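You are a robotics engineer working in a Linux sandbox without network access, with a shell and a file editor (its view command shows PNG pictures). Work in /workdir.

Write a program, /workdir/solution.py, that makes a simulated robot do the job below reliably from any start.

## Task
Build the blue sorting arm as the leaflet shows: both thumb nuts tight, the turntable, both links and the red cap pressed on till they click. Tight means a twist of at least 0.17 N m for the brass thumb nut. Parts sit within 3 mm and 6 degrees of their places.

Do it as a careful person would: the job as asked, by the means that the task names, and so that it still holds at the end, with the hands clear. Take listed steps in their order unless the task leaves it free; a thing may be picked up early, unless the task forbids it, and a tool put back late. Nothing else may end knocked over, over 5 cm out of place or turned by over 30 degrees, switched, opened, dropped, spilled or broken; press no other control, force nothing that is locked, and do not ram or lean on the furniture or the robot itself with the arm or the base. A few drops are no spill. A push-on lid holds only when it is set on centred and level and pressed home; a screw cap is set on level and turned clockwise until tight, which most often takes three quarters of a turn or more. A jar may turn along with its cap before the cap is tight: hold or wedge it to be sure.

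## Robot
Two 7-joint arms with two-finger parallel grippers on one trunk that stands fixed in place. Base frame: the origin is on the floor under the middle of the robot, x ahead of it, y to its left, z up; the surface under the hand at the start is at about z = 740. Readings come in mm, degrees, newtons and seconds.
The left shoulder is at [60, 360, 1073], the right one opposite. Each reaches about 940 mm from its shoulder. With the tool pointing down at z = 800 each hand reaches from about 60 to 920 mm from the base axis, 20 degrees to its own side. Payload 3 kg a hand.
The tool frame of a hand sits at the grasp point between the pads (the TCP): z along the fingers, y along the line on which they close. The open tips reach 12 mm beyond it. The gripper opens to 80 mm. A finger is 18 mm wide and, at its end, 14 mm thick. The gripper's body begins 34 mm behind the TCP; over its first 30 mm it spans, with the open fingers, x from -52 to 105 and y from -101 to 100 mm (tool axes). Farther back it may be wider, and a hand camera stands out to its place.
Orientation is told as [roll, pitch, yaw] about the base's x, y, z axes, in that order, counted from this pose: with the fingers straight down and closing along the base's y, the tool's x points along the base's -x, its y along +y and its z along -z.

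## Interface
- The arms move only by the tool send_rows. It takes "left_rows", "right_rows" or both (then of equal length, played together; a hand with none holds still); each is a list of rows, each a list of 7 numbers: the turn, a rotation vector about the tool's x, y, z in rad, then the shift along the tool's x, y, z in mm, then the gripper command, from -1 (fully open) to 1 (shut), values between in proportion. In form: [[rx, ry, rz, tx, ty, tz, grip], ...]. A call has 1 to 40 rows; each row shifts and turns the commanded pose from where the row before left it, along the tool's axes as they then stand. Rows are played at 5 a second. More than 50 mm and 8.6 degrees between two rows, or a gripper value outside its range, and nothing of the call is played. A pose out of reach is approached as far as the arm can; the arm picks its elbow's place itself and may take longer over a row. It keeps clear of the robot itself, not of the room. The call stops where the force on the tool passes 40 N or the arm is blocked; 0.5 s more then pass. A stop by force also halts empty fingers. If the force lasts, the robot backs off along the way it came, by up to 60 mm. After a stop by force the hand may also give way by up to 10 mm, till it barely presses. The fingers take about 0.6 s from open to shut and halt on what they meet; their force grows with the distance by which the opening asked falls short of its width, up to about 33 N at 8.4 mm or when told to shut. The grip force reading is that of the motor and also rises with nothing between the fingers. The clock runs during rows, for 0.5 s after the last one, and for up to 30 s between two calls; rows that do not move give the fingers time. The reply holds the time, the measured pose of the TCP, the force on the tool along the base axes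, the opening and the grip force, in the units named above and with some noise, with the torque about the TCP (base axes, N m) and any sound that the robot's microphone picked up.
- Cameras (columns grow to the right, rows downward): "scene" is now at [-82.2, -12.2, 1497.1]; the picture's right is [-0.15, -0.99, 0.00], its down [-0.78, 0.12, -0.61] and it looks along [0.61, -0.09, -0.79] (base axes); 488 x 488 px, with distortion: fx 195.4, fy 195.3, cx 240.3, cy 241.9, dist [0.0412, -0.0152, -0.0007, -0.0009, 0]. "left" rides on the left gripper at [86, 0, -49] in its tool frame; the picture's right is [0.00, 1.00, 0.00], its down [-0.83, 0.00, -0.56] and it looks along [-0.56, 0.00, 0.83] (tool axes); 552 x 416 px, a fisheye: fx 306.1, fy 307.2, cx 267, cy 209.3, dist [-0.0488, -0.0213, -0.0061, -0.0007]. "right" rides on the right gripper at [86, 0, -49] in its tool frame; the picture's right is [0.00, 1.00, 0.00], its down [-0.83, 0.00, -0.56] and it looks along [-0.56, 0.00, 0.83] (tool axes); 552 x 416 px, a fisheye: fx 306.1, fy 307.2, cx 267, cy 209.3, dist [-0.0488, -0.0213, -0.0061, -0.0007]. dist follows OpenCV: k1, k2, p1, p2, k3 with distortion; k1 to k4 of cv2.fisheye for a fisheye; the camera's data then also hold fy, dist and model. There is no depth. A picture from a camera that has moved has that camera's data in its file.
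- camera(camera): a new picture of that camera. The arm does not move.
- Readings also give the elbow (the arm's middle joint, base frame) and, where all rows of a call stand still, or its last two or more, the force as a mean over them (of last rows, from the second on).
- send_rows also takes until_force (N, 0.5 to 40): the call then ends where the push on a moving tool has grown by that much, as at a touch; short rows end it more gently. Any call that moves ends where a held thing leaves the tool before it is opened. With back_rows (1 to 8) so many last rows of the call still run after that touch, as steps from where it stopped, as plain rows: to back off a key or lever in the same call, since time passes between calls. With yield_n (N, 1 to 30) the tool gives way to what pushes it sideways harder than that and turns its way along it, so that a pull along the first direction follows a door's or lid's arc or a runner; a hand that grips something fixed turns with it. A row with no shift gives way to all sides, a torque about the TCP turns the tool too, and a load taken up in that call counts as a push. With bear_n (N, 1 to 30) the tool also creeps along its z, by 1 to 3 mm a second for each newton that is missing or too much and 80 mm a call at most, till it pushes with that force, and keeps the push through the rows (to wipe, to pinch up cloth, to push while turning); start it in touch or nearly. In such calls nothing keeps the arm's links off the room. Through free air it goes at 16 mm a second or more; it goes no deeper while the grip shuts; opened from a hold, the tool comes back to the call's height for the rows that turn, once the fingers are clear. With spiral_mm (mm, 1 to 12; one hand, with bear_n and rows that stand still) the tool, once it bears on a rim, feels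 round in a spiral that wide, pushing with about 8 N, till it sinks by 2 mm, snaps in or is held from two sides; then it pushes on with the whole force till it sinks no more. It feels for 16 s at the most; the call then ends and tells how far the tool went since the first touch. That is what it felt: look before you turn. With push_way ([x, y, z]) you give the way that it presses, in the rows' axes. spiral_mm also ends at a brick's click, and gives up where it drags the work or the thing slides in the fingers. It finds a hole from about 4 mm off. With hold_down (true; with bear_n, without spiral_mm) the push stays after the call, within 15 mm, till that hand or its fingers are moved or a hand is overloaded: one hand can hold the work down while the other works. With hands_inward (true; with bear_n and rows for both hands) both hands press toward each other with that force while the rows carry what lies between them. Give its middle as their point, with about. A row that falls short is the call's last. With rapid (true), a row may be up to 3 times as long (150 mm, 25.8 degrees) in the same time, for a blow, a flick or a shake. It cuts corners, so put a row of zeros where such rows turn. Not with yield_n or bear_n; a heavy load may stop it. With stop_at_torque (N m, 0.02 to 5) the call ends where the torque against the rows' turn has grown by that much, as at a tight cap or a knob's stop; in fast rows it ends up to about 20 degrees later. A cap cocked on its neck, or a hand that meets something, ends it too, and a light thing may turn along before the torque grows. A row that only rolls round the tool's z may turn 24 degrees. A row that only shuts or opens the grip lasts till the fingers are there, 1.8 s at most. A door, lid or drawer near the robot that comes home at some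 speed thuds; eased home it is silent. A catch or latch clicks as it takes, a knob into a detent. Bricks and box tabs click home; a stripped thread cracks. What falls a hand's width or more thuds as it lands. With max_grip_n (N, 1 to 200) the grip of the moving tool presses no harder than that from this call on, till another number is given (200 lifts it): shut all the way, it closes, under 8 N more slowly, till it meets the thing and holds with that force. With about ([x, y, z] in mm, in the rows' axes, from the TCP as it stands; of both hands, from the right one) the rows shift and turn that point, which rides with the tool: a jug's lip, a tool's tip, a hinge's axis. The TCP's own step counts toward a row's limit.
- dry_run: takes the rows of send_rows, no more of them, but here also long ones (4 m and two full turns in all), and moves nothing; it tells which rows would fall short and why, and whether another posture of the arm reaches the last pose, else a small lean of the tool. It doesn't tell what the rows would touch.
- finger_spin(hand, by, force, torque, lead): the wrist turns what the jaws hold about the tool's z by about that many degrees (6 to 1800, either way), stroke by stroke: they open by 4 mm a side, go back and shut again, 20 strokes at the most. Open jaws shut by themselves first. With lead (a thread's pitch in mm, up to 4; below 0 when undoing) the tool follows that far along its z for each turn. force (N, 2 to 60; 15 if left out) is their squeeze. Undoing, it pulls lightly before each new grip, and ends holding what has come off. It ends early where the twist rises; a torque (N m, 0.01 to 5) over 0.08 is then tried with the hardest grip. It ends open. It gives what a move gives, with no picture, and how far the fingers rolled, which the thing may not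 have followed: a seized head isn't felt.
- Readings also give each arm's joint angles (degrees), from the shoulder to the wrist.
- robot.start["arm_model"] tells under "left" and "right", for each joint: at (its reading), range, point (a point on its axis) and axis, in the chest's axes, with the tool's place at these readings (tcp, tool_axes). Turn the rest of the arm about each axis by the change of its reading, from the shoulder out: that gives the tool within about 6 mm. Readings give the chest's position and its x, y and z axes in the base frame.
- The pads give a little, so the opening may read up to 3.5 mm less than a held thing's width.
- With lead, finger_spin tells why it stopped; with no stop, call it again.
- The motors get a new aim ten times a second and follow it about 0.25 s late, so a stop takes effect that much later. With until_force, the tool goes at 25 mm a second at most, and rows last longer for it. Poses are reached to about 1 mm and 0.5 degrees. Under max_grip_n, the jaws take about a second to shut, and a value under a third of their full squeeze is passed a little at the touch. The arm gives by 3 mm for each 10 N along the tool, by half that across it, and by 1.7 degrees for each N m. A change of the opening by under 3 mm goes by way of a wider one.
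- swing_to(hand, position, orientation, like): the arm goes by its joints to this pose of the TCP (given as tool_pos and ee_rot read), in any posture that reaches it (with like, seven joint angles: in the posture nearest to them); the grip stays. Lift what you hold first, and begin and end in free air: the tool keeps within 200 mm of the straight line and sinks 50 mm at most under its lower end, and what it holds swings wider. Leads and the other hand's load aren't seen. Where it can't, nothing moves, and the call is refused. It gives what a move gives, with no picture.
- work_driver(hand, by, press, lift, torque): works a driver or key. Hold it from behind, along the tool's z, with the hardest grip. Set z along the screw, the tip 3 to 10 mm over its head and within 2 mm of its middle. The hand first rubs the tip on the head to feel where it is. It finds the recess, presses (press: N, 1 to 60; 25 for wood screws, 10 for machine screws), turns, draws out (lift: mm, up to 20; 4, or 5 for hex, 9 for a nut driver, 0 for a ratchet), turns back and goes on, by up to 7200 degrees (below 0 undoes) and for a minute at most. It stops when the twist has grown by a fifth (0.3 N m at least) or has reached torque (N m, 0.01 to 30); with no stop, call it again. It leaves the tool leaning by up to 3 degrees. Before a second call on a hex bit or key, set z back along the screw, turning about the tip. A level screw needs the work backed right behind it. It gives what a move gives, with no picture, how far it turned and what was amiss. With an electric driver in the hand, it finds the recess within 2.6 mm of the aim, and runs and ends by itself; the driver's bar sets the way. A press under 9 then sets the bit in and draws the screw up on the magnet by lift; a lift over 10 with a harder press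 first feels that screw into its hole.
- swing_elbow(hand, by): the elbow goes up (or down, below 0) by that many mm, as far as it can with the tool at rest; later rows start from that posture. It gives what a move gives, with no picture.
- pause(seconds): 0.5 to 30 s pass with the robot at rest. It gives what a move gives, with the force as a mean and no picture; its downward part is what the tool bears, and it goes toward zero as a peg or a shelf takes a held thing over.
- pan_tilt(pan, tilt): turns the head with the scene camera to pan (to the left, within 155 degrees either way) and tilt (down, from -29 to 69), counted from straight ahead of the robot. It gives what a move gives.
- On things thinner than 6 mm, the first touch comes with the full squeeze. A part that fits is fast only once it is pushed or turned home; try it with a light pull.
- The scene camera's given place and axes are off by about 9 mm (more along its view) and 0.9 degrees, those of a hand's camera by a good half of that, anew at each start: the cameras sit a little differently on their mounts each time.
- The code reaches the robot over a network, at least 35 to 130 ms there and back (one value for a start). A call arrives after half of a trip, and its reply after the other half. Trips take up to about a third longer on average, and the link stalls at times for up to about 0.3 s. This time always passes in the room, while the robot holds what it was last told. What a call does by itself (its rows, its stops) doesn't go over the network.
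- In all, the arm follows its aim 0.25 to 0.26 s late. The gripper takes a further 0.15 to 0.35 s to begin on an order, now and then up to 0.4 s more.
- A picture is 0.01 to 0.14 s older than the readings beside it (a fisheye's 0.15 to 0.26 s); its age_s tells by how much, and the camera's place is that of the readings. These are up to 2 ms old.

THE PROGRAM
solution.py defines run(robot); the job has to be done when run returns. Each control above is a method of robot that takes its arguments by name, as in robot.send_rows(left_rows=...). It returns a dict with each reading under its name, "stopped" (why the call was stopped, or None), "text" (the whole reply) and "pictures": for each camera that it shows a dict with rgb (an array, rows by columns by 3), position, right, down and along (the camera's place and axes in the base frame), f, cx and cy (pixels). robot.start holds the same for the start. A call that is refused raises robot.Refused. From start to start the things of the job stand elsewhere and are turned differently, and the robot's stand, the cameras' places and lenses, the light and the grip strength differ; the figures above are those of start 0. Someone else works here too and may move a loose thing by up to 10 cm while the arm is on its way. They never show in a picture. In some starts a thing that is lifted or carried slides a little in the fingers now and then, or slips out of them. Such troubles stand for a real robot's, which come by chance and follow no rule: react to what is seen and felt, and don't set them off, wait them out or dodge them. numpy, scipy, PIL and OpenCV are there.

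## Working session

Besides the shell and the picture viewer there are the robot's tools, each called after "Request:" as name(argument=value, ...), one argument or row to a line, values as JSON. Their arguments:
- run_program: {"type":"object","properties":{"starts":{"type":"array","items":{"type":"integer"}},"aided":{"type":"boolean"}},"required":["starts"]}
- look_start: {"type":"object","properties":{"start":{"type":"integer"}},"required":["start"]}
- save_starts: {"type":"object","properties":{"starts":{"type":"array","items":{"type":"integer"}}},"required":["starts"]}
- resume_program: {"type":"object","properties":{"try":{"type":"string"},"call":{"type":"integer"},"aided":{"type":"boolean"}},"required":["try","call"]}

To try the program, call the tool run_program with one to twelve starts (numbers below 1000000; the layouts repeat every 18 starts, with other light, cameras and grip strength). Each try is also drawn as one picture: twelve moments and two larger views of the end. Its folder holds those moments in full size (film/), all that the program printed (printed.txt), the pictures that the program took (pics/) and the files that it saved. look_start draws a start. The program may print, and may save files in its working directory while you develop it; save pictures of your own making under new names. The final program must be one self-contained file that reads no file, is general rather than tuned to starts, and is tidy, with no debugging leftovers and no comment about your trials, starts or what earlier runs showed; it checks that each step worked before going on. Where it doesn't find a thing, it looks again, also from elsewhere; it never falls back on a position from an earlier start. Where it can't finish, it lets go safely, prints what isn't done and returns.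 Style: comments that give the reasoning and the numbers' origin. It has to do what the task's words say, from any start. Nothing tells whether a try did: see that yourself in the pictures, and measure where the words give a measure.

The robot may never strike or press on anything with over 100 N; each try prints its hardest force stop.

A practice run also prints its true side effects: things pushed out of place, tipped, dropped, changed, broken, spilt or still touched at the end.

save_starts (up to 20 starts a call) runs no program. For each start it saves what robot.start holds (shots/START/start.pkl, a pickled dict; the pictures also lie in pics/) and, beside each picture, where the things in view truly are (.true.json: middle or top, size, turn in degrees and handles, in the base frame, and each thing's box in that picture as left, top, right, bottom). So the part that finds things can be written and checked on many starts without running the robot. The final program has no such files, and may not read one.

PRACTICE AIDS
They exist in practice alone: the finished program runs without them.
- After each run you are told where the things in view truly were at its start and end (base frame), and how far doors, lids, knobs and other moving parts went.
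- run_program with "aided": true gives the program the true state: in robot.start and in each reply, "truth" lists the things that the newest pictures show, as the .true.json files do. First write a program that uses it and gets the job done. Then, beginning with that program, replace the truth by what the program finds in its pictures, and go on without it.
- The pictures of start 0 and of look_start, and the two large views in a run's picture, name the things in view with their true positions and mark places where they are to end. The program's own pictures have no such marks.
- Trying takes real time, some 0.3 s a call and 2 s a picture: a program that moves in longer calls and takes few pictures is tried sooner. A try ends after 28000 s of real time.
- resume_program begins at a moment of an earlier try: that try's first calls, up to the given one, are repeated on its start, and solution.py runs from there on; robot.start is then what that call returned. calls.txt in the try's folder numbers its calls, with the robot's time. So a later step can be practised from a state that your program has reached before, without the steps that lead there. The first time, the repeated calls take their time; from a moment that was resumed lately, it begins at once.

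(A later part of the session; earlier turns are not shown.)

```bash
cd /workdir; cat src/60_eyes.py; cat src/40_room.py
```

```text
# --------------------------------------------------------------------------------------------
# Looking
# --------------------------------------------------------------------------------------------

ALLOWED = np.array([3.0, 6.0])   # mm and degrees by which a part may be off its place, from the task


def pointing(place, yaw=0, pitch=0):
    """A tool pose with level fingers; a positive pitch lifts the camera."""
    return shift(place) @ spin(Z, yaw) @ spin(Y, pitch) @ POINTING_DOWN


class Eyes:
    """Takes the hand cameras where they see well, and keeps the room's things up to date."""

    def __init__(self, room):
        self.room = room
        self.active = room.arms[0]   # the arm at work; the other is parked
        self.build_views = []        # the latest pictures of the build

    def use(self, arm):
        self.park(self.room.other(arm))
        self.active = arm

    def park(self, arm):
        """Take a hand out of the way.  One that has no way out can stay, since the other arm keeps clear of it."""
        parking = self.room.parking(arm)
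        if not arm.near(parking, 30, 10) and not self.room.travel_anyhow(arm, parking):
            print(f'the {arm.side} hand has no clear way out')

    def picture(self, arm):
        rgb = arm.robot.camera(camera=arm.side)['pictures'][arm.side]['rgb']
        return View(rgb, arm.camera, arm.pose, [a.hand(a is arm) for a in self.room.arms])

    def look(self, arm, points, distance, earlier=(), but=None, turned=0):
        """A picture of the points from about that distance, from another side than the earlier views.

        turned: by how much the hand should also be turned from those views.  None if there is no way.
        """
        room, camera, target = self.room, arm.camera, points.mean(0)
        # The fingers fill the lower third of the picture, so the target is put above the middle.
        spots = [apply(camera.mount, reach * camera.rays(camera.centre + pixel))
                 for pixel in ((0, -55), (-100, -40), (100, -40)) for reach in (distance, 1.35 * distance)]
        turns = [pointing(target, yaw, pitch) for yaw in range(-180, 180, 20) for pitch in (-35, -18, 0, 20)]
        tools = np.array([turn @ shift(-spot) for turn in turns for spot in spots])
        joints, spare = arm.chain.solve(tools)
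        eyes = (tools @ camera.mount)[:, :3, 3]
        cost = (np.degrees(abs(joints - arm.joints)).sum(1) / 200 + np.maximum(20 - spare, 0) / 20
                + 3 * np.log(norm(eyes - target)))
        for view in earlier:
            cost += np.maximum(45 - angle(eyes - target, view.eye - target), 0) / 12
            cost += np.maximum(turned - angle(tools[:, :3, 1], view.tool[:3, 1]), 0) / 20
        free = np.flatnonzero(spare > 3)
        if len(free):
            free = free[room.gaps(arm, tools[free], joints[free]) > 14]
        blocking = [t for t in room.things(but) if t is not room.board] + [room.other(arm).hand(False)]
        best = []
        for i in sorted(free, key=lambda i: cost[i]):
            if len(best) < 20 or cost[i] < best[4][0]:
                hand = Thing(arm.hand(True).shape, tools[i])
                best = sorted([*best, (cost[i] + 6 * hidden(points, eyes[i], [hand, *blocking]).mean(), i)])
        return next((self.picture(arm) for _, i in best[:20] if room.travel(arm, tools[i])), None)

    def close_views(self, points, distance, but=None, count=2, earlier=()):
        """The earlier pictures and some more of the points, all from different sides, by the arm that is better placed."""
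        def effort(arm):
            return abs(norm(points.mean(0) - arm.chain.shoulder) - 500) - 120 * (arm is self.active)

        views, count = [*earlier], len(earlier) + count
        for arm in sorted(self.room.arms, key=effort):
            self.use(arm)
            while len(views) < count and (view := self.look(arm, points, distance, views, but)):
                views.append(view)
            if len(views) == count:
                return views
        raise Trouble('there is no place to look from')

    def overviews(self, arm, places):
        """Pictures from high above the places, with the camera lifted so as to look nearly straight down."""
        self.use(arm)
        views = []
        for x, y in places:
            poses = [pointing((x - back, y, TABLE + 310), 0, pitch) for back, pitch in ((0, 15), (50, 0), (110, -15))]
            if any(self.room.travel(arm, pose) for pose in poses):
                views.append(self.picture(arm))
        return views

    def sweep(self, arm):
        """Overviews of the arm's half of the board and the table beside it."""
        side = np.sign(arm.chain.shoulder[1])
        return self.overviews(arm, apply(self.room.base.pose, [(-40, 330 * side, 0), (0, 60 * side, 0)])[:, :2])

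    def survey(self):
        """Find the base, calibrate both cameras on it, and find the parts."""
        room, views = self.room, []
        for thing in (room.base, *room.parts):
            thing.pose = None
        for arm in room.arms[::-1]:
            side = np.sign(arm.chain.shoulder[1])
            for place in ((560, 200 * side), (500, 0), (660, 60 * side), (450, 400 * side)):
                if room.base.pose is None:
                    views = self.overviews(arm, [place])
                    room.base.pose = seek_base(views) if views else None
        if room.base.pose is None:
            raise Trouble('the base is not to be found')
        self.lay_out(views)
        close = []
        for arm in room.arms[::-1]:
            views += self.sweep(arm)
            # Views with the hand turned different ways tell the mount's error from the base's place.
            own = []
            while len(own) < 4 and (view := self.look(arm, room.base.marks + Z, 200, own, room.base, 60)):
                own.append(view)
            close += own
        cameras = [arm.camera for arm in room.arms]
        fit([room.base], views + close, [], (10, 10, 0.3, 0.1, 0.1, 3), (24, 18, 14, 10, 8, 6, 4, 3, 2, 2, 2),
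            cameras=cameras)
        if any(agreement(room.base, [v for v in views + close if v.camera is c], [])[0] < 0.6 for c in cameras):
            raise Trouble('the cameras do not agree on the base')
        self.lay_out(views)
        self.build_views = close[-2:]

        racked = [part for part in room.parts if part.rack is not None]
        for part in racked:
            part.pose = room.board.pose @ part.rack
        for part in racked:
            if refine(part, nearest_views(views + close, part.middle, 4), room.things(part), (3, 3, 1, 3, 3, 3)) < 0.5:
                part.pose = None
        doubtful = []
        for part in sorted(room.lost(), key=lambda p: (p.kind.colour == 'steel', -p.shape.radius)):
            _, share, part.pose = self.candidates(part, views + close, room.board.middle, 520)[0]
            if part.pose is not None and share < 0.7:
                doubtful.append(part)
        for part in doubtful:
            self.measure(part)
        self.find_lost()

    def lay_out(self, views):
        """The base, as it stands at first, tells where the board and its racks are."""
        room = self.room
        room.board.pose = room.racks.pose = room.base.pose
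        room.leaflet.pose = seek_leaflet(views, room.board.pose)

    def candidates(self, part, views, middle, reach):
        """Fits of a part to the patches of its colour on the floor, the best first."""
        room, known, found = self.room, self.room.things(part), [(-math.inf, 0, None)]
        for place in patches(part.kind, views, known, room.board.pose, middle, reach):
            if not any(share > 0.65 and norm(apply(pose, part.shape.middle) - place) < part.shape.radius
                       for _, share, pose in found):
                found.append(search_floor(part.kind, views, known, place, room.floor(place), room.nests(part)))
        return ranked(found)

    def all_candidates(self, part, views, middle, reach):
        """The same with the fits off the floor, which need close views from several sides."""
        known = self.room.things(part)
        return self.candidates(part, views, middle, reach) + [
            search_space(part.kind, views, known, place) for place in clumps(part.kind, views, known, middle, reach)]

    def find_lost(self):
        """Look for each lost part where it was last seen, then all over the table."""
        room, wide = self.room, []
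        for part in room.lost():
            if part.last_seen is not None and self.find_near(part, part.last_seen):
                continue
            wide = wide or [view for arm in room.arms for view in self.sweep(arm)]
            if not self.confirm(part, self.candidates(part, wide, room.board.middle, 600), 0.35):
                places = patches(part.kind, wide, room.things(), room.board.pose, room.board.middle, 600)
                part.missing = not any(self.find_near(part, place) for place in places[:2])

    def find_near(self, part, place):
        """Look from three sides for a part within 200 mm of a place: on the floor, on other things, and in its nests."""
        spot = np.array([*place[:2], TABLE + 20])
        views = self.close_views(spot + 40 * np.vstack([np.eye(3, 3), -np.eye(2, 3)]), 230, count=3)
        nested = best_fit(part.kind, self.room.nests(part), views, self.room.things(part))
        found = self.confirm(part, [nested, *self.all_candidates(part, views, spot, 200)], 0.5)
        if found:   # only now, since it may hide others that are still in their places
            self.recheck(views)
        return found

    def confirm(self, part, fits, least):
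        """Whether a close look finds the part at one of the best fits, of those with at least that share."""
        for pose in distinct(part.kind, (pose for _, share, pose in ranked(fits) if share > least), 3):
            part.pose = pose
            if self.measure(part):
                return True
        return False

    def measure(self, part):
        """Take two close pictures of a loose part and fit its pose; False, and the part lost, if it isn't there."""
        room, kind, start = self.room, part.kind, part.pose
        views = self.close_views(part.marks, 130 + part.shape.radius, part)
        known, place = room.things(part), part.middle
        if part.rack is not None:
            racked = room.board.pose @ part.rack
            if np.less(apart(kind.nearest(start, racked), racked, kind.centre), (6, 12)).all():
                part.pose = racked
                if refine(part, views, known, (2, 2, 0.3, 1.5, 1.5, 2), racked) > 0.55:
                    return True
        part.pose = start
        refine(part, views, known, FREE, start)
        share, length = agreement(part, views, known)
        found = [search_floor(kind, views, known, place, room.floor(place), room.nests(part))]
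        if plausible(kind, part.pose, views, known):
            found.append((merit(share, length), share, part.pose))
        shown = max(f[1] for f in found)
        if shown < 0.65:   # a right fit mostly shows more of the edges than that
            found += self.all_candidates(part, views, place, part.shape.radius + 15)
        _, share, pose = ranked(found)[0]
        # Among so many turns of the part some fit by chance, so these alone have to show more.
        if share < (0.5 if shown > 0.5 else 0.65):
            part.lose(place)
            return False
        # A part that is all but at rest on the floor is taken to be so, unless the pictures object.
        part.pose = kind.levelled(pose)
        part.pose = shift(0, 0, room.floor(part.middle) - part.bottom) @ part.pose
        if np.greater(apart(kind.nearest(part.pose, pose), pose, kind.centre), (3, 9)).any() \
                or refine(part, views, known, (3, 3, 0.05, 0.05, 0.05, 5)) < share - 0.04:
            part.pose = pose
        if kind is CAP:
            self.tell_ends(part, views)
        part.pose, part.missing = kind.rolled(part.pose), False
        return True

    def tell_ends(self, cap, views):
        """The cap's outline is the same both ways up; look till an end shows which way it lies."""
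        known = self.room.things(cap)
        while abs(sum(hole_votes(cap.pose, views, known))) < 0.05 and len(views) < 5:
            views = self.close_views(cap.marks, 130, cap, 1, views)
        if sum(hole_votes(cap.pose, views, known)) < 0:
            cap.pose = cap.pose @ spin(Y, 180, cap.shape.middle)

    def shown(self, part, views):
        """The share of a known part's edges that the views show about where it should be, and their length."""
        trial, known = Thing(part.shape, part.pose), self.room.things(part)
        fit([trial], views, known, (3, 3, 0.7, 1.5, 1.5, 4), (4, 3, 2))
        return agreement(trial, views, known, 1.5)

    def check(self, view, part):
        """Just before a grip: are the part and its loose neighbours still where they were measured?"""
        room, measured, middle = self.room, part.pose, part.middle
        for other in room.parts:
            if other.pose is not None and not other.fitted and norm(other.middle - middle) < 170 \
                    and view.sees(other.marks).mean() > 0.7:
                share, length = self.shown(other, [view])
                if length > 60 and share < 0.35 and (other.kind.colour == 'steel' or colour_share(
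                        other.kind, other.pose, [view], room.things(other)) < 0.4):
                    other.lose()
        if room.lost():
            raise Trouble(f'the {room.lost()[0].name} is not where it was')
        trial = Thing(part.shape, measured)
        share = refine(trial, [view], room.things(part), (3, 3, 0.3, 0.5, 0.5, 5))
        distance, turn = apart(part.kind.nearest(trial.pose, measured), measured, part.kind.centre)
        # This one picture may mislead: it is overruled when the part is measured at the same place again.
        doubted, part.doubted = part.doubted, middle
        if (share < 0.4 or distance > 2.5 or turn > 5) and (doubted is None or norm(doubted - middle) > 2):
            raise Trouble('it has moved since it was measured')
        part.doubted = None

    def recheck(self, views):
        """A part that only rests in its place can be knocked out by later work: verify any that the views miss."""
        for part in self.room.parts:
            if part.fitted and not part.fast:
                share, length = self.shown(part, views)
                if length > 200 and share < 0.45:
                    self.verify(part)

    def inspect(self):
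        """Measure the build anew, and see that all is still on it."""
        views = self.build_views = self.close_views(self.room.base.marks + 60 * Z, 260)
        self.measure_build(views)
        self.recheck(views)

    def measure_build(self, views):
        """Fit the base and all that is on it as one body, since it slides on the board under some 14 N."""
        room, built = self.room, self.room.built()
< truncated lines 276-282 >
...aches)
                found.append((agreement(room.base, views, built[1:] + others)[0] - play / 200, [t.pose for t in built]))
        for thing, pose in zip(built, ranked(found)[0][1]):
            thing.pose = pose

    def measure_mates(self, part, views):
        for mate in part.mates:
            if mate.fitted:
                fit([mate], views, self.room.things(mate), (1, 1, 0.3, 1, 1, 1), (3, 2, 2))

    def measure_hold(self, arm, thorough=False):
        """See how the part sits in the fingers; where it may have slid, the other hand's camera looks too."""
        room, part, gripped = self.room, arm.part, arm.pose @ arm.hold
        views, known = [self.picture(arm)], room.things()
        part.pose = gripped
        share = refine(part, views, known, (1.5, 0.3, 1.5, 1, 3, 1), arm.pose)
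        rival, pose = slid(part, gripped, arm.pose, views, known)
        if (thorough or share < 0.5 or (rival > share and apart(pose, part.pose, part.kind.centre)[0] > 3)
                or np.greater(apart(part.kind.nearest(part.pose, gripped), gripped, part.kind.centre), (2, 3)).any()):
            if second := self.second_view(room.other(arm), part, views):
                share, part.pose = slid(part, gripped, arm.pose, views + [second], known)
            elif rival > share + 0.04:
                share, part.pose = rival, pose
        if share < 0.37:
            part.pose = gripped
        arm.hold = inv(arm.pose) @ part.pose
        views[0].hands.append(Thing(part.shape, part.pose))
        return views[0]

    def second_view(self, arm, part, earlier):
        """A picture of a held part by the idle hand, from as near as the other hand lets it come; or None."""
        try:
            return self.look(arm, part.marks, 170 + part.shape.radius, earlier) or self.look(arm, part.marks, 320, earlier)
        except Trouble:
            return None
        finally:
            self.park(arm)

    def verify(self, part, raised=0):
        """Look whether a part sits in its place, or so many mm above it; one that doesn't counts as loose again."""
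        room, views, sure = self.room, [], part.fitted and part.fast
        part.fitted = False
        for leeway in (1, part.leeway):
            views = self.build_views = self.close_views(part.marks, 140 + part.shape.radius, part, earlier=views)
            self.measure_build(views)
            self.measure_mates(part, views)
            part.pose = goal = room.goal(part, raised)
            seen = refine(part, views, room.things(part), (2.5, 2.5, 2.5, 3, 3, 3), goal) > 0.45
            part.pose = part.kind.nearest(part.pose, goal)
            if seen and (room.off_goal(part, raised) < leeway * ALLOWED).all():
                part.fitted = True
                return True
        if sure:   # it can't have come off, so the pictures mislead
            part.pose, part.fitted = goal, True
        elif not seen:
            part.lose(apply(goal, part.shape.middle))
        return sure
# --------------------------------------------------------------------------------------------
# What is known of the room, and ways through it
# --------------------------------------------------------------------------------------------

class Room:
    def __init__(self, arms):
        self.arms = arms
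        self.base, self.board, self.racks, self.leaflet = (Thing(s) for s in (BASE, BOARD, RACKS, LEAFLET))
        self.parts = leaflet_steps()

    def other(self, arm):
        return self.arms[arm is self.arms[0]]

    def things(self, but=None):
        """All that stands at a known place."""
        held = [arm.part for arm in self.arms]
        return [t for t in (self.base, self.board, self.racks, self.leaflet, *self.parts)
                if t.pose is not None and t is not but and t not in held]

    def cloud(self, near, reach, but=None):
        """Surface points of the things, as far as they are within reach of any of the near points."""
        points = np.vstack([np.zeros((0, 3))] + [apply(t.pose, t.shape.cloud) for t in self.things(but)])
        return points[np.isfinite(cKDTree(near).query(points, distance_upper_bound=reach)[0])]

    def lost(self):
        return [part for part in self.parts if part.pose is None and not part.missing]

    def built(self):
        return [self.base] + [part for part in self.parts if part.fitted]

    def goal(self, part, back=0):
        """Where a part belongs, or so many mm before that on its way in.

        Its mates have some play, so they tell where it goes and, unless round, how it is turned.
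        Its height is better known from the sizes than from pictures.
        """
        place = shift(-back * part.way) @ part.place
        mates = [mate for mate in part.mates if mate.fitted]
        guides = [mate.pose @ inv(mate.place) for mate in mates]
        turns = [guide for guide, mate in zip(guides, mates) if not mate.kind.round] or [self.base.pose]
        x, y, _ = np.mean([apply(guide, place[:3, 3]) for guide in guides or [self.base.pose]], 0)
        axes = spin(Z, bearing(sum(turn[:3, 0] for turn in turns))) @ place
        return frame(axes[:3, :3], (x, y, TABLE + MAT + place[2, 3]))

    def nests(self, part):
        """The poses in which a part is held up: in its rack, and in its place once its turn has come."""
        due = all(p.fitted or p.kind is part.kind for p in self.parts[:self.parts.index(part)])
        holders = (self.board, part.rack), (self.base, part.place if due else None)
        return [holder.pose @ pose for holder, pose in holders if pose is not None]

    def off_goal(self, part, back=0):
        """Distance and angle by which a part is off its place."""
        goal = self.goal(part, back)
        return np.array(apart(part.kind.nearest(part.pose, goal), goal, part.kind.centre))

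    def slab_gap(self, points, wary=True):
        """How far points stay from the table, the board and its surrounds, the base's plate and the leaflet.

        While a part's place is not known, all below the top of the tallest part counts as solid.
        """
        gap = points[..., 2] - TABLE - (85 if wary and self.lost() else 0)
        slabs = [(self.base.pose, BASE.bodies[0]), (self.leaflet.pose, SOLID_LEAFLET.bodies[0])]
        for pose, slab in slabs + [(self.board.pose, slab) for slab in BOARD.bodies + SURROUNDS]:
            if pose is not None:
                local = apply(inv(pose), points) - slab.corners.mean(0)
                gap = np.minimum(gap, (abs(local) - np.ptp(slab.corners, axis=0) / 2).max(-1))
        return gap

    def floor(self, point):
        """Height of the table, board or base's plate under a point."""
        heights = TABLE + np.arange(20, -1, -0.5)
        column = np.c_[np.tile(point[:2], (len(heights), 1)), heights]
        return heights[np.argmax(self.slab_gap(column, False) <= 0.25)]

    def corner_gap(self, tools, corners):
        return self.slab_gap(moved(tools, corners)).min(-1)

    def parking(self, arm):
        """Where an idle hand waits: beside the board, as far out as the wall allows, clear of the other arm and the view."""
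        side = np.sign(arm.chain.shoulder[1])
        out = 430 if self.board.pose is None else np.clip(480 + side * self.board.pose[1, 3], 400, 600)
        return shift(370, side * out, 1080) @ POINTING_DOWN

    def parked(self, arm):
        return arm.chain.solve(self.parking(arm)[None])[0][0]

    def link_gap(self, arm, joints, other_joints):
        """How far the links behind the gripper stay from the things, and the whole arm from the other one."""
        balls = arm.chain.balls(joints)
        gap = self.slab_gap(balls) - LINK_RADIUS
        low = balls[..., 2] < TABLE + 260   # nothing but the leaflet is higher than 180
        if low.any():
            points = self.cloud(balls[low], 120)
            if len(points):
                gap[low] = np.minimum(gap[low], cKDTree(points).query(balls[low])[0] - LINK_RADIUS)
        for bump in arm.bumps:
            gap = np.minimum(gap, norm(balls - arm.chain.balls(bump[None])).max(1, keepdims=True) - 20)
        other = self.other(arm)
        mine, theirs = (np.concatenate([a.chain.balls(q), self.hand_balls(a, q)], 1)
                        for a, q in ((arm, joints), (other, other_joints[None])))
        theirs = np.vstack([theirs[0], other.chain.shoulder - np.outer((0, 80, 160, 240), Z)])   # with its column
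        return np.minimum(gap.min(1), norm(mine[:, :, None] - theirs).min((1, 2)) - 2 * LINK_RADIUS - 15)

    @staticmethod
    def hand_balls(arm, joints):
        return moved(arm.chain.place(joints)[2], np.array([(0, 55, -65), (0, -55, -65), (55, 0, -65), (0, 0, -35)]))

    def gaps(self, arm, tools, joints):
        """Clearance of the whole arm, and of the part it holds, at each tool pose."""
        boxes = hand_boxes(0, round(max(arm.opening, arm.asked)))
        points = self.cloud(tools[:, :3, 3] - 30 * tools[:, :3, 2], 175)
        gap = np.minimum.reduce([hand_gap(tools, boxes, points), self.corner_gap(tools, hand_corners(boxes)),
                                 self.link_gap(arm, joints, self.other(arm).joints)])
        if arm.part:
            load = apply(arm.hold, thin(arm.part.shape.cloud, 5.0))
            gap = np.minimum(gap, self.corner_gap(tools, load))
            if len(points):
                gap = np.minimum(gap, cKDTree(points).query(moved(tools, load), distance_upper_bound=60)[0].min(1))
        return gap

    def routes(self, arm, end):
        """Clear ways to a tool pose: straight, then over ever higher arches; by rows, then with swings.

        Each is (poses for rows, postures to swing through, poses for more rows).
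        """
        chain, start = arm.chain, arm.aim
        posture, spare = chain.solve(end[None])
        low, top = sorted((start[2, 3], end[2, 3]))
        heights = [low + lift for lift in (50, 110) if low + lift < top - 30] + [top]
        heights += [top + lift for lift in (30, 70, 120, 190) if top + lift < 1160]
        arches = [[shift(0, 0, max(height - pose[2, 3], 0)) @ pose for pose in (start, end)] for height in heights]
        for swung, (a, b) in itertools.product((False, True), [(start, end), *arches] if spare[0] > 0 else []):
            up, down = [start, *between(start, a, 11)], between(b, end, 11)
            rising, over = chain.follow(up, arm.joints), chain.solve(b[None], posture)[0][0]
            # Turning as the joints would, rather than the short way, keeps the wrist within its range.
            count = 2 + int(max(norm(b[:3, 3] - a[:3, 3]) / 11, np.degrees(abs(over - rising[-1])).sum() / 5))
            crossing = np.linspace(rising[-1], over, count)
            across = chain.place(crossing)[2]
            if not swung:
                across[:, :3, 3] = np.linspace(a[:3, 3], b[:3, 3], count)
                crossing = chain.follow(across, rising[-1])
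            tools = np.array([*up, *across, *down])
            joints = np.vstack([rising, crossing, chain.follow(down, crossing[-1])])
            # The robot can shift a few degrees from a joint at its limit to the others.
            if chain.spare(tools, joints, 0.03)[len(up) + 3:].min(initial=0) < -5:
                continue
            # An upper arm twisted by 90 degrees flips over as it passes upright; rows must keep well short of that.
            if not swung and (abs(joints[:, 2]).max() > math.radians(48) or abs(joints[-1] - posture).max() > math.radians(38)):
                continue
            gap = self.gaps(arm, tools, joints)
            # 16 mm of room on the way, twice that in a swing.  Near its ends rather less than they have
            # themselves, and straight over them too, since a lift may run close along something tall.
            gone = np.cumsum(np.r_[0, norm(np.diff(tools[:, :3, 3], axis=0) * (1, 1, 0.25))])
            wanted = np.minimum(*(min(own - 1, 0.6 * own) + 0.1 * np.maximum(far - 15, 0)
                                  for own, far in ((gap[0], gone), (gap[-1], gone[-1] - gone))))
            first, last = len(up), len(up) + count - 1
            if (gap < np.minimum(wanted, 16)).any() or (swung and gap[first:last + 1].min() < 32):
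                continue
            if swung:   # in pieces, since a long swing would stray farther from the straight line than the robot allows
                pieces = 1 + int(abs(over - rising[-1])[:6].max() / math.radians(50))
                yield (self.paced(tools[:first], gap), np.linspace(rising[-1], over, pieces + 1)[1:],
                       self.paced(tools[last:], gap[last:]))
            else:
                yield self.paced(tools, gap), [], []

    @staticmethod
    def paced(tools, gap):
        """Thin a dense way out to rows: long ones in the open, short ones near things."""
        kept = [0]
        for i in range(1, len(tools) - 1):
            distance, turn = apart(tools[kept[-1]], tools[i + 1])
            if distance > np.clip(gap[kept[-1]:i + 3].min(), 12, 46) or turn > 8.2:
                kept.append(i)
        return [tools[i] for i in kept[1:]] + [tools[-1]]

    def travel(self, arm, pose):
        """Take the hand to a pose by a clear way; False where there is none."""
        def walk(way):
            if not arm.reaches(way):
                return False
            trail = [arm.aim, *way]
            arm.walk(way)
            if not arm.stopped and arm.near(way[-1], 20, 6):
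                return True
            why = arm.stopped or 'out of reach'
            arm.bumps.append(arm.joints)
            reached = np.argmin([np.dot(apart(arm.pose, p), (1, 5)) for p in trail])
            arm.walk(trail[:max(reached, 1)][:-4:-1])   # three rows back the way it came
            raise Trouble(f'the {arm.side} hand was stopped on its way ({why})')

        for first, postures, last in self.routes(arm, pose):
            if walk(first):
                return not last or (all(arm.swing(joints) for joints in postures) and walk(last))
        return False

    def travel_anyhow(self, arm, pose):
        """Travel to a pose; where no way is clear, by way of other poses.

        A leaning hand beside something tall gets out and in along its fingers, one by the wall
        goes toward the middle, and a twisted arm is set right in an easy posture over its own side.
        """
        side = np.sign(arm.chain.shoulder[1])

        def beside(tool):
            return [tool @ shift(-70 * Z), shift(0, -120 * side, 80) @ tool]

        def visit(hub):
            joints, spare = arm.chain.solve(hub[None])
            return spare[0] > 0 and self.gaps(arm, hub[None], joints)[0] > 8 and self.travel(arm, hub)

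        def arrive():
            return self.travel(arm, pose) or any(visit(hub) and self.travel(arm, pose) for hub in beside(pose))

        easy = [shift(x, side * y, z) @ POINTING_DOWN for x, y, z in ((450, 200, 1060), (400, 330, 1130), (520, 60, 1000))]
        return arrive() or any(visit(hub) and arrive() for hub in beside(arm.aim) + easy)
```

```bash
cd /workdir; sed -n 1,140p src/30_arm.py; sed -n 1,130p src/70_grips.py
```

```text
# --------------------------------------------------------------------------------------------
# The arms
# --------------------------------------------------------------------------------------------

POINTING_DOWN = frame(np.diag([-1.0, 1.0, -1.0]))   # the tool at roll, pitch and yaw zero
WIDEST = 80.0


class Chain:
    """The joints of one arm, to foresee what it can reach and where its links will be."""

    def __init__(self, model, chest):
        self.zero = np.radians(model['at'])
        low, high = np.radians(model['range']).T
        self.middle, self.span = (low + high) / 2, (high - low) / 2
        self.axes = unit(np.array(model['axis']) @ chest[:3, :3].T)
        self.points = apply(chest, model['point'])
        self.tool = chest @ frame(np.array(model['tool_axes']).T, model['tcp'])
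        self.cross = np.cross(np.eye(3), self.axes[:, None])
        self.shoulder = self.points[0]
        self.wrist = apply(inv(self.tool), self.points[6])

    def place(self, joints):
        """Axes and points of the joints, and the tool's pose, for many sets of joint angles."""
        a = (joints - self.zero)[..., None, None]
        turns = np.eye(3) + np.sin(a) * self.cross + (1 - np.cos(a)) * (self.cross @ self.cross)
        axes, points = np.zeros((2, len(joints), 7, 3))
        moved = np.tile(SAME, (len(joints), 1, 1))
        for j in range(7):
            axes[:, j] = moved[:, :3, :3] @ self.axes[j]
            points[:, j] = moved[:, :3, :3] @ self.points[j] + moved[:, :3, 3]
            moved[:, :3, :3] = moved[:, :3, :3] @ turns[:, j]
            moved[:, :3, 3] = points[:, j] - moved[:, :3, :3] @ self.points[j]
        return axes, points, moved @ self.tool

    def miss(self, poses, tools):
        """The shift and turn that are still to go; 300 mm count as much as a radian."""
        turn = Rotation.from_matrix(poses[:, :3, :3] @ tools[:, :3, :3].transpose(0, 2, 1)).as_rotvec()
        return np.c_[(poses[:, :3, 3] - tools[:, :3, 3]) / 300, turn]

    def toward(self, poses, joints, wish):
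        """One round of damped least squares; the spare joint moves as near to the wish as it can."""
        axes, points, tools = self.place(joints)
        rates = np.concatenate([np.cross(axes, tools[:, None, :3, 3] - points) / 300, axes], 2)
        left = self.miss(poses, tools) - (wish[:, None] @ rates)[:, 0]
        gram = rates.transpose(0, 2, 1) @ rates + 2e-4 * np.eye(6)
        step = wish + (rates @ np.linalg.solve(gram, left[..., None]))[..., 0]
        return joints + step * np.minimum(1, 0.4 / (abs(step).max(1, keepdims=True) + 1e-9))

    def spare(self, poses, joints, within=0.01):
        """By how many degrees the joints keep from their limits; -99 where they miss the pose."""
        room = np.degrees(self.span - abs(joints - self.middle))
        # The elbow is straight some 21 degrees before its limit; near there the arm loses its reach.
        room[:, 3] = np.minimum(room[:, 3], np.degrees(joints[:, 3] - self.middle[3] + self.span[3]) - 30)
        room[:, 2] = 75 - np.degrees(abs(joints[:, 2]))   # twisted farther, the elbow sticks out sideways
        room[:, 4] = 130 - np.degrees(abs(joints[:, 4]))   # and here, the wrist has flipped over
        return np.where(norm(self.miss(poses, self.place(joints)[2])) < within, room.min(1), -99)

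    def solve(self, poses, joints=None):
        """Joint angles for the poses, with the upper arm untwisted and the joints off their limits; and their spare."""
        fresh = joints is None
        if fresh:
            joints = self.upright(poses)
        for _ in range(21 if fresh else 9):
            wish = -0.25 * np.clip((joints - self.middle) / self.span, -1.05, 1.05) ** 9 * (np.arange(7) < 6)
            wish[:, 2] -= 0.1 * joints[:, 2]
            joints = self.toward(poses, joints, wish)
        if fresh:
            joints = self.middle + (joints - self.middle + math.pi) % (2 * math.pi) - math.pi
        return joints, self.spare(poses, joints)

    def follow(self, poses, joints):
        """The joints as rows will take them through the poses: always by the least change, which lets
        the upper arm twist by some 40 degrees in half a turn of the hand."""
        path = [joints]
        for pose in poses:
            path.append(self.toward(pose[None], path[-1][None], np.zeros((1, 7)))[0])
        return np.array(path[1:])

    def upright(self, poses):
        """First guesses: the posture of the start, swung toward the wrist and rolled like the tool."""
        joints = np.tile(self.zero, (len(poses), 1))
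        wrists = poses[:, :3, :3] @ self.wrist + poses[:, :3, 3]
        swing = np.radians(bearing(wrists - self.shoulder) - bearing(self.tool[:3, 3] - self.shoulder))
        turn = poses[:, :3, :3] @ self.tool[:3, :3].T
        roll = np.arctan2(turn[:, 1, 0] - turn[:, 0, 1], turn[:, 0, 0] + turn[:, 1, 1])
        joints[:, 0] += swing * np.sign(self.axes[0, 2])
        joints[:, 6] += (roll - swing) * np.sign(self.axes[6, 2])
        return joints

    def balls(self, joints):
        """Centres of balls of radius LINK_RADIUS that cover the links from the gripper to the shoulder.

        The last joint's housing goes on to 290 mm behind the TCP, and the forearm bulges out beside the wrist.
        """
        axes, points, tool = self.place(joints)
        wrist, elbow, shoulder = points[:, 4], points[:, 3], points[:, 0]
        bulge = wrist - 68 * np.sign(self.shoulder[1]) * axes[:, 5]
        return np.concatenate([moved(tool, np.outer((-112, -180, -245), Z)),
                               np.stack([bulge, bulge + 90 * unit(elbow - wrist)], 1),
                               np.linspace(wrist, elbow, 6, endpoint=False, axis=1),
                               np.linspace(elbow, shoulder, 4, endpoint=False, axis=1)], 1)


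LINK_RADIUS = 62.0


@functools.lru_cache(maxsize=256)
def hand_boxes(inner, outer, sweep=0):
    """The gripper as boxes (middles, half sizes) in tool axes; y stands for both sides.

    The fingers cover all openings from inner to outer; sweep draws the hand out backward, to
    cover its way in.  Sizes are from the task, the fingers' bend from a picture.
    """
    a, b = inner / 2, outer / 2
    limits = np.array([[(-9, 9), (a, b + 14), (-11, 12)],
                       [(-9.5, 9.5), (a + 2, b + 22), (-22, -11)],
                       [(-10, 10), (a + 12, b + 27), (-34, -22)],
                       [(-32, 32), (-101, 101), (-100, -34)],
                       [(-52, 0), (-20, 20), (-92, -48)],
                       [(0, 105), (-17, 17), (-100, -34)]], float)
    limits[:, 2, 0] -= sweep
    return limits.mean(2), np.diff(limits)[..., 0] / 2


def hand_corners(boxes):
    corners = boxes[0][:, None] + boxes[1][:, None] * np.array(list(itertools.product(BOTH, repeat=3)))
    return np.vstack([corners.reshape(-1, 3), corners[:3].reshape(-1, 3) * (1, -1, 1)])


def hand_gap(tools, boxes, points):
    """For each tool pose, how far the nearest of the points stays outside the hand."""
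    gaps = np.full(len(tools), 99.0)
    if len(points):
        points = points.T.astype(np.float32)
        for i in range(0, len(tools), 32):
            back = tools[i:i + 32, :3, :3].transpose(0, 2, 1).astype(np.float32)
            local = back @ points - back @ tools[i:i + 32, :3, 3:].astype(np.float32)
            x, y, z = local[:, 0], abs(local[:, 1]), local[:, 2]
            for middle, half in zip(boxes[0].tolist(), boxes[1].tolist()):
# --------------------------------------------------------------------------------------------
# Choosing a grip
# --------------------------------------------------------------------------------------------

BACK = 56.0    # drawn back by this, the fingertips are 10 mm clear of anything that fits before the palm
SPARE = 8.0    # by how much the fingers open wider than the part


class Grips:
    """Ways to hold a part: tool poses in the part's axes, with the width held and a cost."""

    def __init__(self, tools, widths, costs):
        self.tools, self.widths, self.costs = np.array(tools), np.array(widths, float), np.array(costs, float)

    def tilts(self, shape, poses, slack=0):
        """For each pose of the part and each grip, how far the hand leans; infinite if too far, or into the floor."""
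        floor = min(Thing(shape, poses[0]).bottom, TABLE + MAT)
        ups, index = np.unique(poses[:, 2].round(5), axis=0, return_inverse=True)
        heights = (ups @ self.tools).swapaxes(0, 1)
        tilts = np.degrees(np.arccos(np.clip(-heights[..., 2], -1, 1)))
        fits = tilts < 76 + 5 * slack
        lowest = (heights[fits, :3] @ hand_corners(hand_boxes(0, 20)).T).min(1) + heights[fits, 3]
        fits[fits] = lowest > floor + 0.3 - slack
        return np.where(fits, tilts, np.inf)[index.ravel()]

    def usable(self, shape, poses):
        kept = np.isfinite(self.tilts(shape, poses)).any(0)
        return Grips(self.tools[kept], self.widths[kept], self.costs[kept])


@functools.lru_cache(maxsize=None)
def all_grips(kind):
    """Each of the kind's holds, from every 15 degrees round its closing axis, with the pads more or less on it."""
    offsets = np.array(list(itertools.product((0, -3, 3, -5.5, 5.5, -8, 8), [0], (0, 2, 4, 6, 8, 10, 11.5))))
    plane = np.array(list(itertools.product(np.arange(-20.5, 21), [0], np.arange(-20.5, 21))))
    found = []
    for point, axis, width, cost in kind.holds:
        first = shift(point) @ align(Y, axis)
        faces = [kind.shape.inside(apply(first, plane + k * (width / 2 - 0.9) * Y)) for k in BOTH]
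        contact = apply(first, plane[faces[0] & faces[1]])   # square millimetres where both pads would bear
        for turn, over in itertools.product(range(0, 360, 15), (0, 180)):
            tool = first @ spin(Y, turn) @ spin(Z, over)
            local = apply(inv(tool), contact) + offsets[:, None]
            areas = ((abs(local[..., 0]) < 9) & (abs(local[..., 2] - 0.5) < 11.5)).sum(1)
            found += [(tool @ shift(-offset), width, cost + 40 / (area + 5) + abs(offset) @ (0.22, 0, 0.07))
                      for offset, area in zip(offsets, areas) if area >= 10]
    return Grips(*zip(*found))


class Station:
    """A place where the part is taken or set down, in any of some poses, with the cost of each grip there.

    out: the way the part goes from there, or comes.  Costs are first guessed from the tool's tilt,
    and only the promising ones are worked out.  A grip that is already taken is judged less strictly.
    """

    def __init__(self, room, arm, part, grips, poses, out, prices=0, taking=False):
        self.room, self.arm, self.part, self.grips, self.out, self.taking = room, arm, part, grips, out, taking
        self.poses, self.slack = poses, 2.0 * (arm.part is part)
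        self.costs = grips.tilts(part.shape, poses, self.slack) / (40 if taking else 20) + np.reshape(prices, (-1, 1))
        for tool in arm.shunned:
            local = np.linalg.inv(poses) @ tool
            parallel = np.tensordot(local[:, :3, :3], grips.tools[:, :3, :3], [(1, 2)] * 2) > 2.85
            self.costs += 1.5 * parallel * (norm(local[:, None, :3, 3] - grips.tools[:, :3, 3]) < 12)
        self.known, self.parked = np.isinf(self.costs), room.parked(room.other(arm))

    def points(self):
        return self.room.cloud(self.poses[:, :3, 3], 190 + 2 * self.part.shape.radius, self.part)

    def work_out(self, columns):
        """Replace the best guesses for some grips by their true costs."""
        rows = np.argsort(np.where(self.known[:, columns], np.inf, self.costs[:, columns]), 0)[:12]
        rows, columns = (a[~self.known[rows, columns]] for a in np.broadcast_arrays(rows, columns))
        self.known[rows, columns] = True
        for width in np.unique(self.grips.widths[columns]):
            which = self.grips.widths[columns] == width
            grips = self.grips.tools[columns[which]]
            self.costs[rows[which], columns[which]] += self.cost(self.poses[rows[which]] @ grips, grips, width)

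    def cost(self, tools, grips, width):
        """The price of narrow gaps and of joints near their limits; infinite where the hand doesn't fit or reach."""
        room, chain = self.room, self.arm.chain
        costs, left = np.zeros(len(tools)), np.arange(len(tools))

        def charge(test, least, ample, price):
            nonlocal left
            if len(left):
                margin = test(left) + self.slack
                costs[left] += np.where(margin < least, np.inf, price * np.maximum(1 - margin / ample, 0))
                left = left[margin >= least]

        opened, shut = hand_boxes(width, width + SPARE, BACK), hand_boxes(width, width)
        points = self.points[norm(self.points - tools[:, :3, 3].mean(0)) < 200 + np.ptp(tools[:, :3, 3], axis=0).max()]
        charge(lambda i: room.corner_gap(tools[i], hand_corners(opened)), 0.3, 2, 0.4)
        if self.taking:   # all of the part but the faces that are held
            charge(lambda i: hand_gap(grips[i], hand_boxes(width + 6, width + SPARE, BACK), self.part.shape.cloud), 1.2, 3, 1)
        charge(lambda i: hand_gap(tools[i], opened, points), 1.0, 6, 2)
        for share in (0.4, 1):
            charge(lambda i: hand_gap(shift(share * self.out) @ tools[i], shut, points), 1.0, 4, 1)
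        joints = np.zeros((3, len(tools), 7))   # at the grip, drawn back from it, and with the part out

        def reach(i):
            joints[:, i], spares = zip(*map(chain.solve, (tools[i], tools[i] @ shift(-BACK * Z), shift(self.out) @ tools[i])))
            return np.min(spares, 0)

        charge(reach, 4, 25, 2)
        charge(lambda i: np.min([room.link_gap(self.arm, q[i], self.parked) for q in joints], 0), 8, 25, 1)
        return costs + 0.6 * ((joints[0, :, 6] - chain.middle[6]) / chain.span[6]) ** 2

    def best(self, column):
        """The tool's pose and the part's for a grip."""
        pose = self.poses[self.costs[:, column].argmin()]
        return pose @ self.grips.tools[column], pose


def best_grip(grips, stations, limit=math.inf):
    """The total cost and number of a grip within 0.5 of the cheapest, or None if there is none under the limit."""
    columns = np.arange(len(grips.costs))
    while True:
        totals = grips.costs + sum(s.costs.min(0) for s in stations)
        settled = np.all([s.known[s.costs.argmin(0), columns] for s in stations], 0)
        done, open_ = np.where(settled, totals, np.inf), np.where(settled, np.inf, totals)
        best = done.min(initial=math.inf)
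        if open_.min(initial=math.inf) >= min(best - 0.5, limit):
            return (best, done.argmin()) if best < limit else None
        batch = np.argsort(open_)[:60]
        for station in stations:
            batch = batch[~settled[batch] & (grips.costs[batch] + sum(s.costs[:, batch].min(0) for s in stations) < limit)]
            station.work_out(batch)
```

```bash
cd /workdir; sed -n 1,125p src/20_kit.py; grep -n "LINK\b" src/*.py; sed -n 215,271p src/20_kit.py; nproc; free -g
```

```text
# --------------------------------------------------------------------------------------------
# The kit.  Sizes were measured in close pictures of the parts.  Each part is drawn as it stands
# in the finished arm, with its origin underneath: x runs from the rest post to the large servo,
# y along the two studs.
# --------------------------------------------------------------------------------------------

TABLE = 740.0   # from the task
MAT = 9.0       # thickness of the board on which the kit is laid out
BOTH = (1, -1)

BASE = Shape([box((-130, 60), 150, (0, 8), 'white'),
              box(around(10, 48.7), 28.6, (8, 21), 'white', holes=[box(around(10, 41), 21.4, (8, 21))]),
              *[rod(13.8, 8, 44, 'white', (0, 56 * k)) for k in BOTH],
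              *[rod(6, 44, 60, 'steel', (0, 56 * k)) for k in BOTH],
              rod(11.8, 8, 55, 'white', (-110, 0)),
              rod(27, 55, 65.5, 'white', (-110, 0), holes=[rod(21, 59, 65.5, None, (-110, 0))])], 3.0)


def slotted_rack(x, y, size, slot):
    return box(around(x, size[0]), around(y, size[1]), (0, size[2]), 'wood',
               holes=[box(around(x, slot[0]), around(y, slot[1]), (0, size[2]))])


# The board and its racks, about the place where the base stands on it.
BOARD = Shape([box((-200, 130), 680, (-MAT, 0), 'board')], 10.0)
RACKS = Shape([*[slotted_rack(60, y, (59.5, 16.3, 11.6), (50.7, 7.7)) for y in (300, 245)],
               *[slotted_rack(75, y, (29.2, 17.2, 19.7), (20.8, 8.6)) for y in (185, 135)],
               *[box(around(-155, 50), around(235 + 35 * k, 7.7), (0, 8), 'wood') for k in BOTH],
               box(around(-20, 21.5), around(-235, 36), (0, 8), 'wood'),
               *[box(around(90, 21.5), around(-235 + 38 * k, 8), (0, 65), 'wood',
                     holes=[box(around(90, 8), around(-235 + 38 * k, 8), (58, 65))]) for k in BOTH]], 3.0)

# What stands round the board, with some margin: a wall on the right, a cloth and a binder on the left.
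SURROUNDS = [box((-1500, 600), (-900, -635), (-800, 1500)), box((-35, 225), (525, 785), (-MAT, 50)),
             box((275, 600), (710, 850), (-MAT, 330))]

# The leaflet, about the middle of its foot; it leans back by 30 degrees.
LEAFLET = Shape([box((0, 3), 424, (0, 340), 'white')], 10.0)
LEAFLET_LEAN = spin(Y, 30)
SOLID_LEAFLET = Shape([box((0, 300), 424, (0, 340))])   # with the space behind, or a hand would seem free to reach through


class Kind:
    """A kind of part.

    spins: into how many equal steps its symmetry about z divides a turn (12 stands for round).
    flips: whether it is the same upside down.
    holds: where the pads can take it: (point, closing axis, width, cost).
    """

    def __init__(self, name, colour, solids, holds, spins=1, flips=False, step=2.0):
        self.name, self.colour, self.holds, self.flips = name, colour, holds, flips
        self.shape, self.round = Shape(solids, step), spins == 12
        overs = [SAME, spin(Y, 180, self.shape.middle)] if flips else [SAME]
        self.alike = np.array([over @ spin(Z, 360 * k / spins) for over in overs for k in range(spins)])

    def centre(self):
        """Centre of gravity; steel weighs about six times as much as the plastics."""
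        mass = [ConvexHull(s.corners).volume * (6 if s.colour == 'steel' else 1) for s in self.shape.bodies]
        return np.average([s.corners.mean(0) for s in self.shape.bodies], axis=0, weights=mass)

    def rests(self):
        """The poses in which the part lies still on the plane z = 0, the upright one first."""
        found = []
        planes = ConvexHull(self.shape.corners).equations
        for down in planes[np.argsort(planes[:, 2]), :3]:
            if self.round:
                down = np.array([math.hypot(*down[:2]), 0, down[2]])
            if any(angle(self.alike[:, :3, :3] @ down, -pose[2, :3]).min() < 12 for pose in found):
                continue
            pose = self.grounded(align(down, -Z))
            if self.footing(pose) > 0.1 * apply(pose, self.centre)[2]:
                found.append(pose)
        return found

    def lies(self):
        """The poses in which it may lie over the origin, and their lean: at rest, or propped on an edge, at any yaw."""
        most = min(54, 900 / self.shape.radius)   # the board's edge props a small part more steeply
        leans = [(0, 0), *itertools.product(np.linspace(0, most, round(most / 18) + 1)[1:], range(0, 360, 60))]
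        poses = [self.grounded(spin(spin(Z, toward)[:3, 0], lean) @ rest)
                 for rest in self.rests for lean, toward in leans]
        poses = [shift(-apply(pose, self.shape.middle) * (1, 1, 0)) @ pose for pose in poses]
        yaws = np.array([spin(Z, yaw) for yaw in range(0, 360, 10)])
        return ((yaws[:, None] @ np.array(poses)).reshape(-1, 4, 4),
                np.tile([lean for lean, _ in leans], len(yaws) * len(self.rests)))

    def marrow(self):
        """Points inside the solids that have the part's main colour."""
        points = np.random.default_rng(0).uniform(self.shape.low, self.shape.high, (4000, 3))
        return points[Shape([s for s in self.shape.bodies if s.colour == self.colour]).inside(points)][:24]

    def grounded(self, pose):
        """The pose moved so that the centre of gravity is over the origin and the part touches z = 0."""
        centre = apply(pose, self.centre)
        return shift(-centre[0], -centre[1], -apply(pose, self.shape.corners)[:, 2].min()) @ pose

    def footing(self, pose):
        """How far the centre of gravity lies within the footprint of a grounded pose."""
        corners = apply(pose, self.shape.corners)
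        feet = corners[corners[:, 2] < 0.5, :2]
        return -ConvexHull(np.vstack([feet + d for d in 0.01 * np.eye(3, 2)])).equations[:, 2].max()

    def steepness(self, pose):
        """By how many degrees the part's axis is off upright."""
        return angle(self.alike[:, :3, 2] @ pose[:3, :3].T, Z).min()

    def rolled(self, pose):
        """A round part's pose, turned about its axis so that its y is level, as in its rests."""
        return pose @ spin(Z, bearing(-pose[2, :3])) if self.round else pose

    def levelled(self, pose):
        """The pose tipped about the centre of gravity to the nearest rest."""
        pose = self.rolled(pose)
        downs = np.array([pose[:3, :3] @ same[:3, :3] @ -rest[2, :3] for rest in self.rests for same in self.alike])
        return align(downs[downs[:, 2].argmin()], -Z, apply(pose, self.centre)) @ pose

    def nearest(self, pose, to):
        """Of the poses that put the part just where pose does, the one most like another."""
        options = pose @ self.alike
        best = options[np.argmax((options[:, :3, :3] * to[:3, :3]).sum((1, 2)))]
        if self.round:
src/20_kit.py:175:LINK = Kind('link', 'blue',
src/20_kit.py:265:    links = [Part(LINK, shift(0, 50.3 * k, 87), 6, [small], shift(75, y, 0), -k * Y, True, k)
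src/75_plan.py:31:        self.alike = self.kind.alike[:1 if self.kind is LINK and self.kind.steepness(part.pose) < 45 else None]
src/80_job.py:78:            view = self.eyes.measure_hold(arm, thorough or arm.part.kind is LINK)
src/80_job.py:151:            done = (self.push_on if part.kind is LINK else self.press)(arm, entry, home)
        """A few points spread over its edges."""
        return apply(self.pose, thin(self.shape.edges[:, :3], self.shape.radius / 3))


class Part(Thing):
    """One part and how it is fitted.

    place: its pose on the base; rack: its pose on the board as the kit is laid out, if it has one.
    way, lead: the direction in which it goes home, and for how far it is guided on that way.
    mates: the parts that decide where it goes, since they have some play on the base.
    thread: how much of the way it has to be screwed.
    """

    def __init__(self, kind, place, lead, mates=(), rack=None, way=-Z, clicks=False, side=0, thread=0):
        super().__init__(kind.shape)
        self.kind, self.place, self.lead, self.mates = kind, place, lead, mates
        self.rack, self.way, self.clicks, self.thread = rack, way, clicks, thread
        self.name = ('', 'left ', 'right ')[side] + kind.name
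        self.fitted = False     # it sits in its place
        self.fast = False       # it has clicked or is clamped, and must not be pulled at again
        self.balked = False     # it would not go in
        self.doubted = None     # where it was measured, if a last look before the grip did not agree
        self.last_seen = None   # where to look first when its pose is not known
        self.missing = False    # it has been sought in vain

    @property
    def leeway(self):
        """By what factor its miss may seem too large: pictures err by a millimetre, a click tells more,
        and a nut that seems high has not clamped the plate."""
        return 2.2 if self.fast else 1 if self.thread else 1.3

    def lose(self, place=None):
        self.last_seen = self.middle if place is None else place
        self.pose, self.fitted, self.missing = None, False, False


def leaflet_steps():
    """The parts in the leaflet's order.  Heights add up from the sizes above."""
    def facing(k):
        return spin(Z, 0 if k > 0 else 180)

    servo = Part(SERVO, shift(0, 0, 8), 13)
    plate = Part(PLATE, shift(0, 0, 44), 17, rack=shift(-155, 235, 8))
    nuts = [Part(NUT, shift(0, 56 * k, 49), 12, side=k, thread=6) for k in BOTH]
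    turntable = Part(TURNTABLE, shift(0, 0, 50), 6, [servo], clicks=True)
    sides = [Part(SIDE, shift(0, 32 * k, 56), 14, [turntable], shift(60, y, 0), side=k)
             for k, y in ((-1, 245), (1, 300))]
    smalls = [Part(SMALL, shift(0, 32 * k, 74) @ facing(k), 40, [side], shift(-20, y, 0) @ facing(k), side=k)
              for k, y, side in zip((-1, 1), (215, 290), sides)]
    bridge = Part(BRIDGE, shift(0, 0, 103), 11, sides)
    links = [Part(LINK, shift(0, 50.3 * k, 87), 6, [small], shift(75, y, 0), -k * Y, True, k)
             for k, y, small in zip((-1, 1), (135, 185), smalls)]
    magnet = Part(MAGNET, shift(-110, 0, 59.5), 7)
    head = Part(HEAD, shift(-110, 0, 79), 43, [magnet])
    forearm = Part(FOREARM, shift(-110, 0, 109), 13, [magnet], shift(-20, -235, 8))
    cap = Part(CAP, shift(-110, 0, 115), 7.5, [magnet], clicks=True)
    return [servo, plate, *nuts, turntable, *sides, *smalls, bridge, *links, magnet, head, forearm, cap]
2
               total        used        free      shared  buff/cache   available
Mem:               3           0           3           0           0           3
Swap:              0           0           0
```

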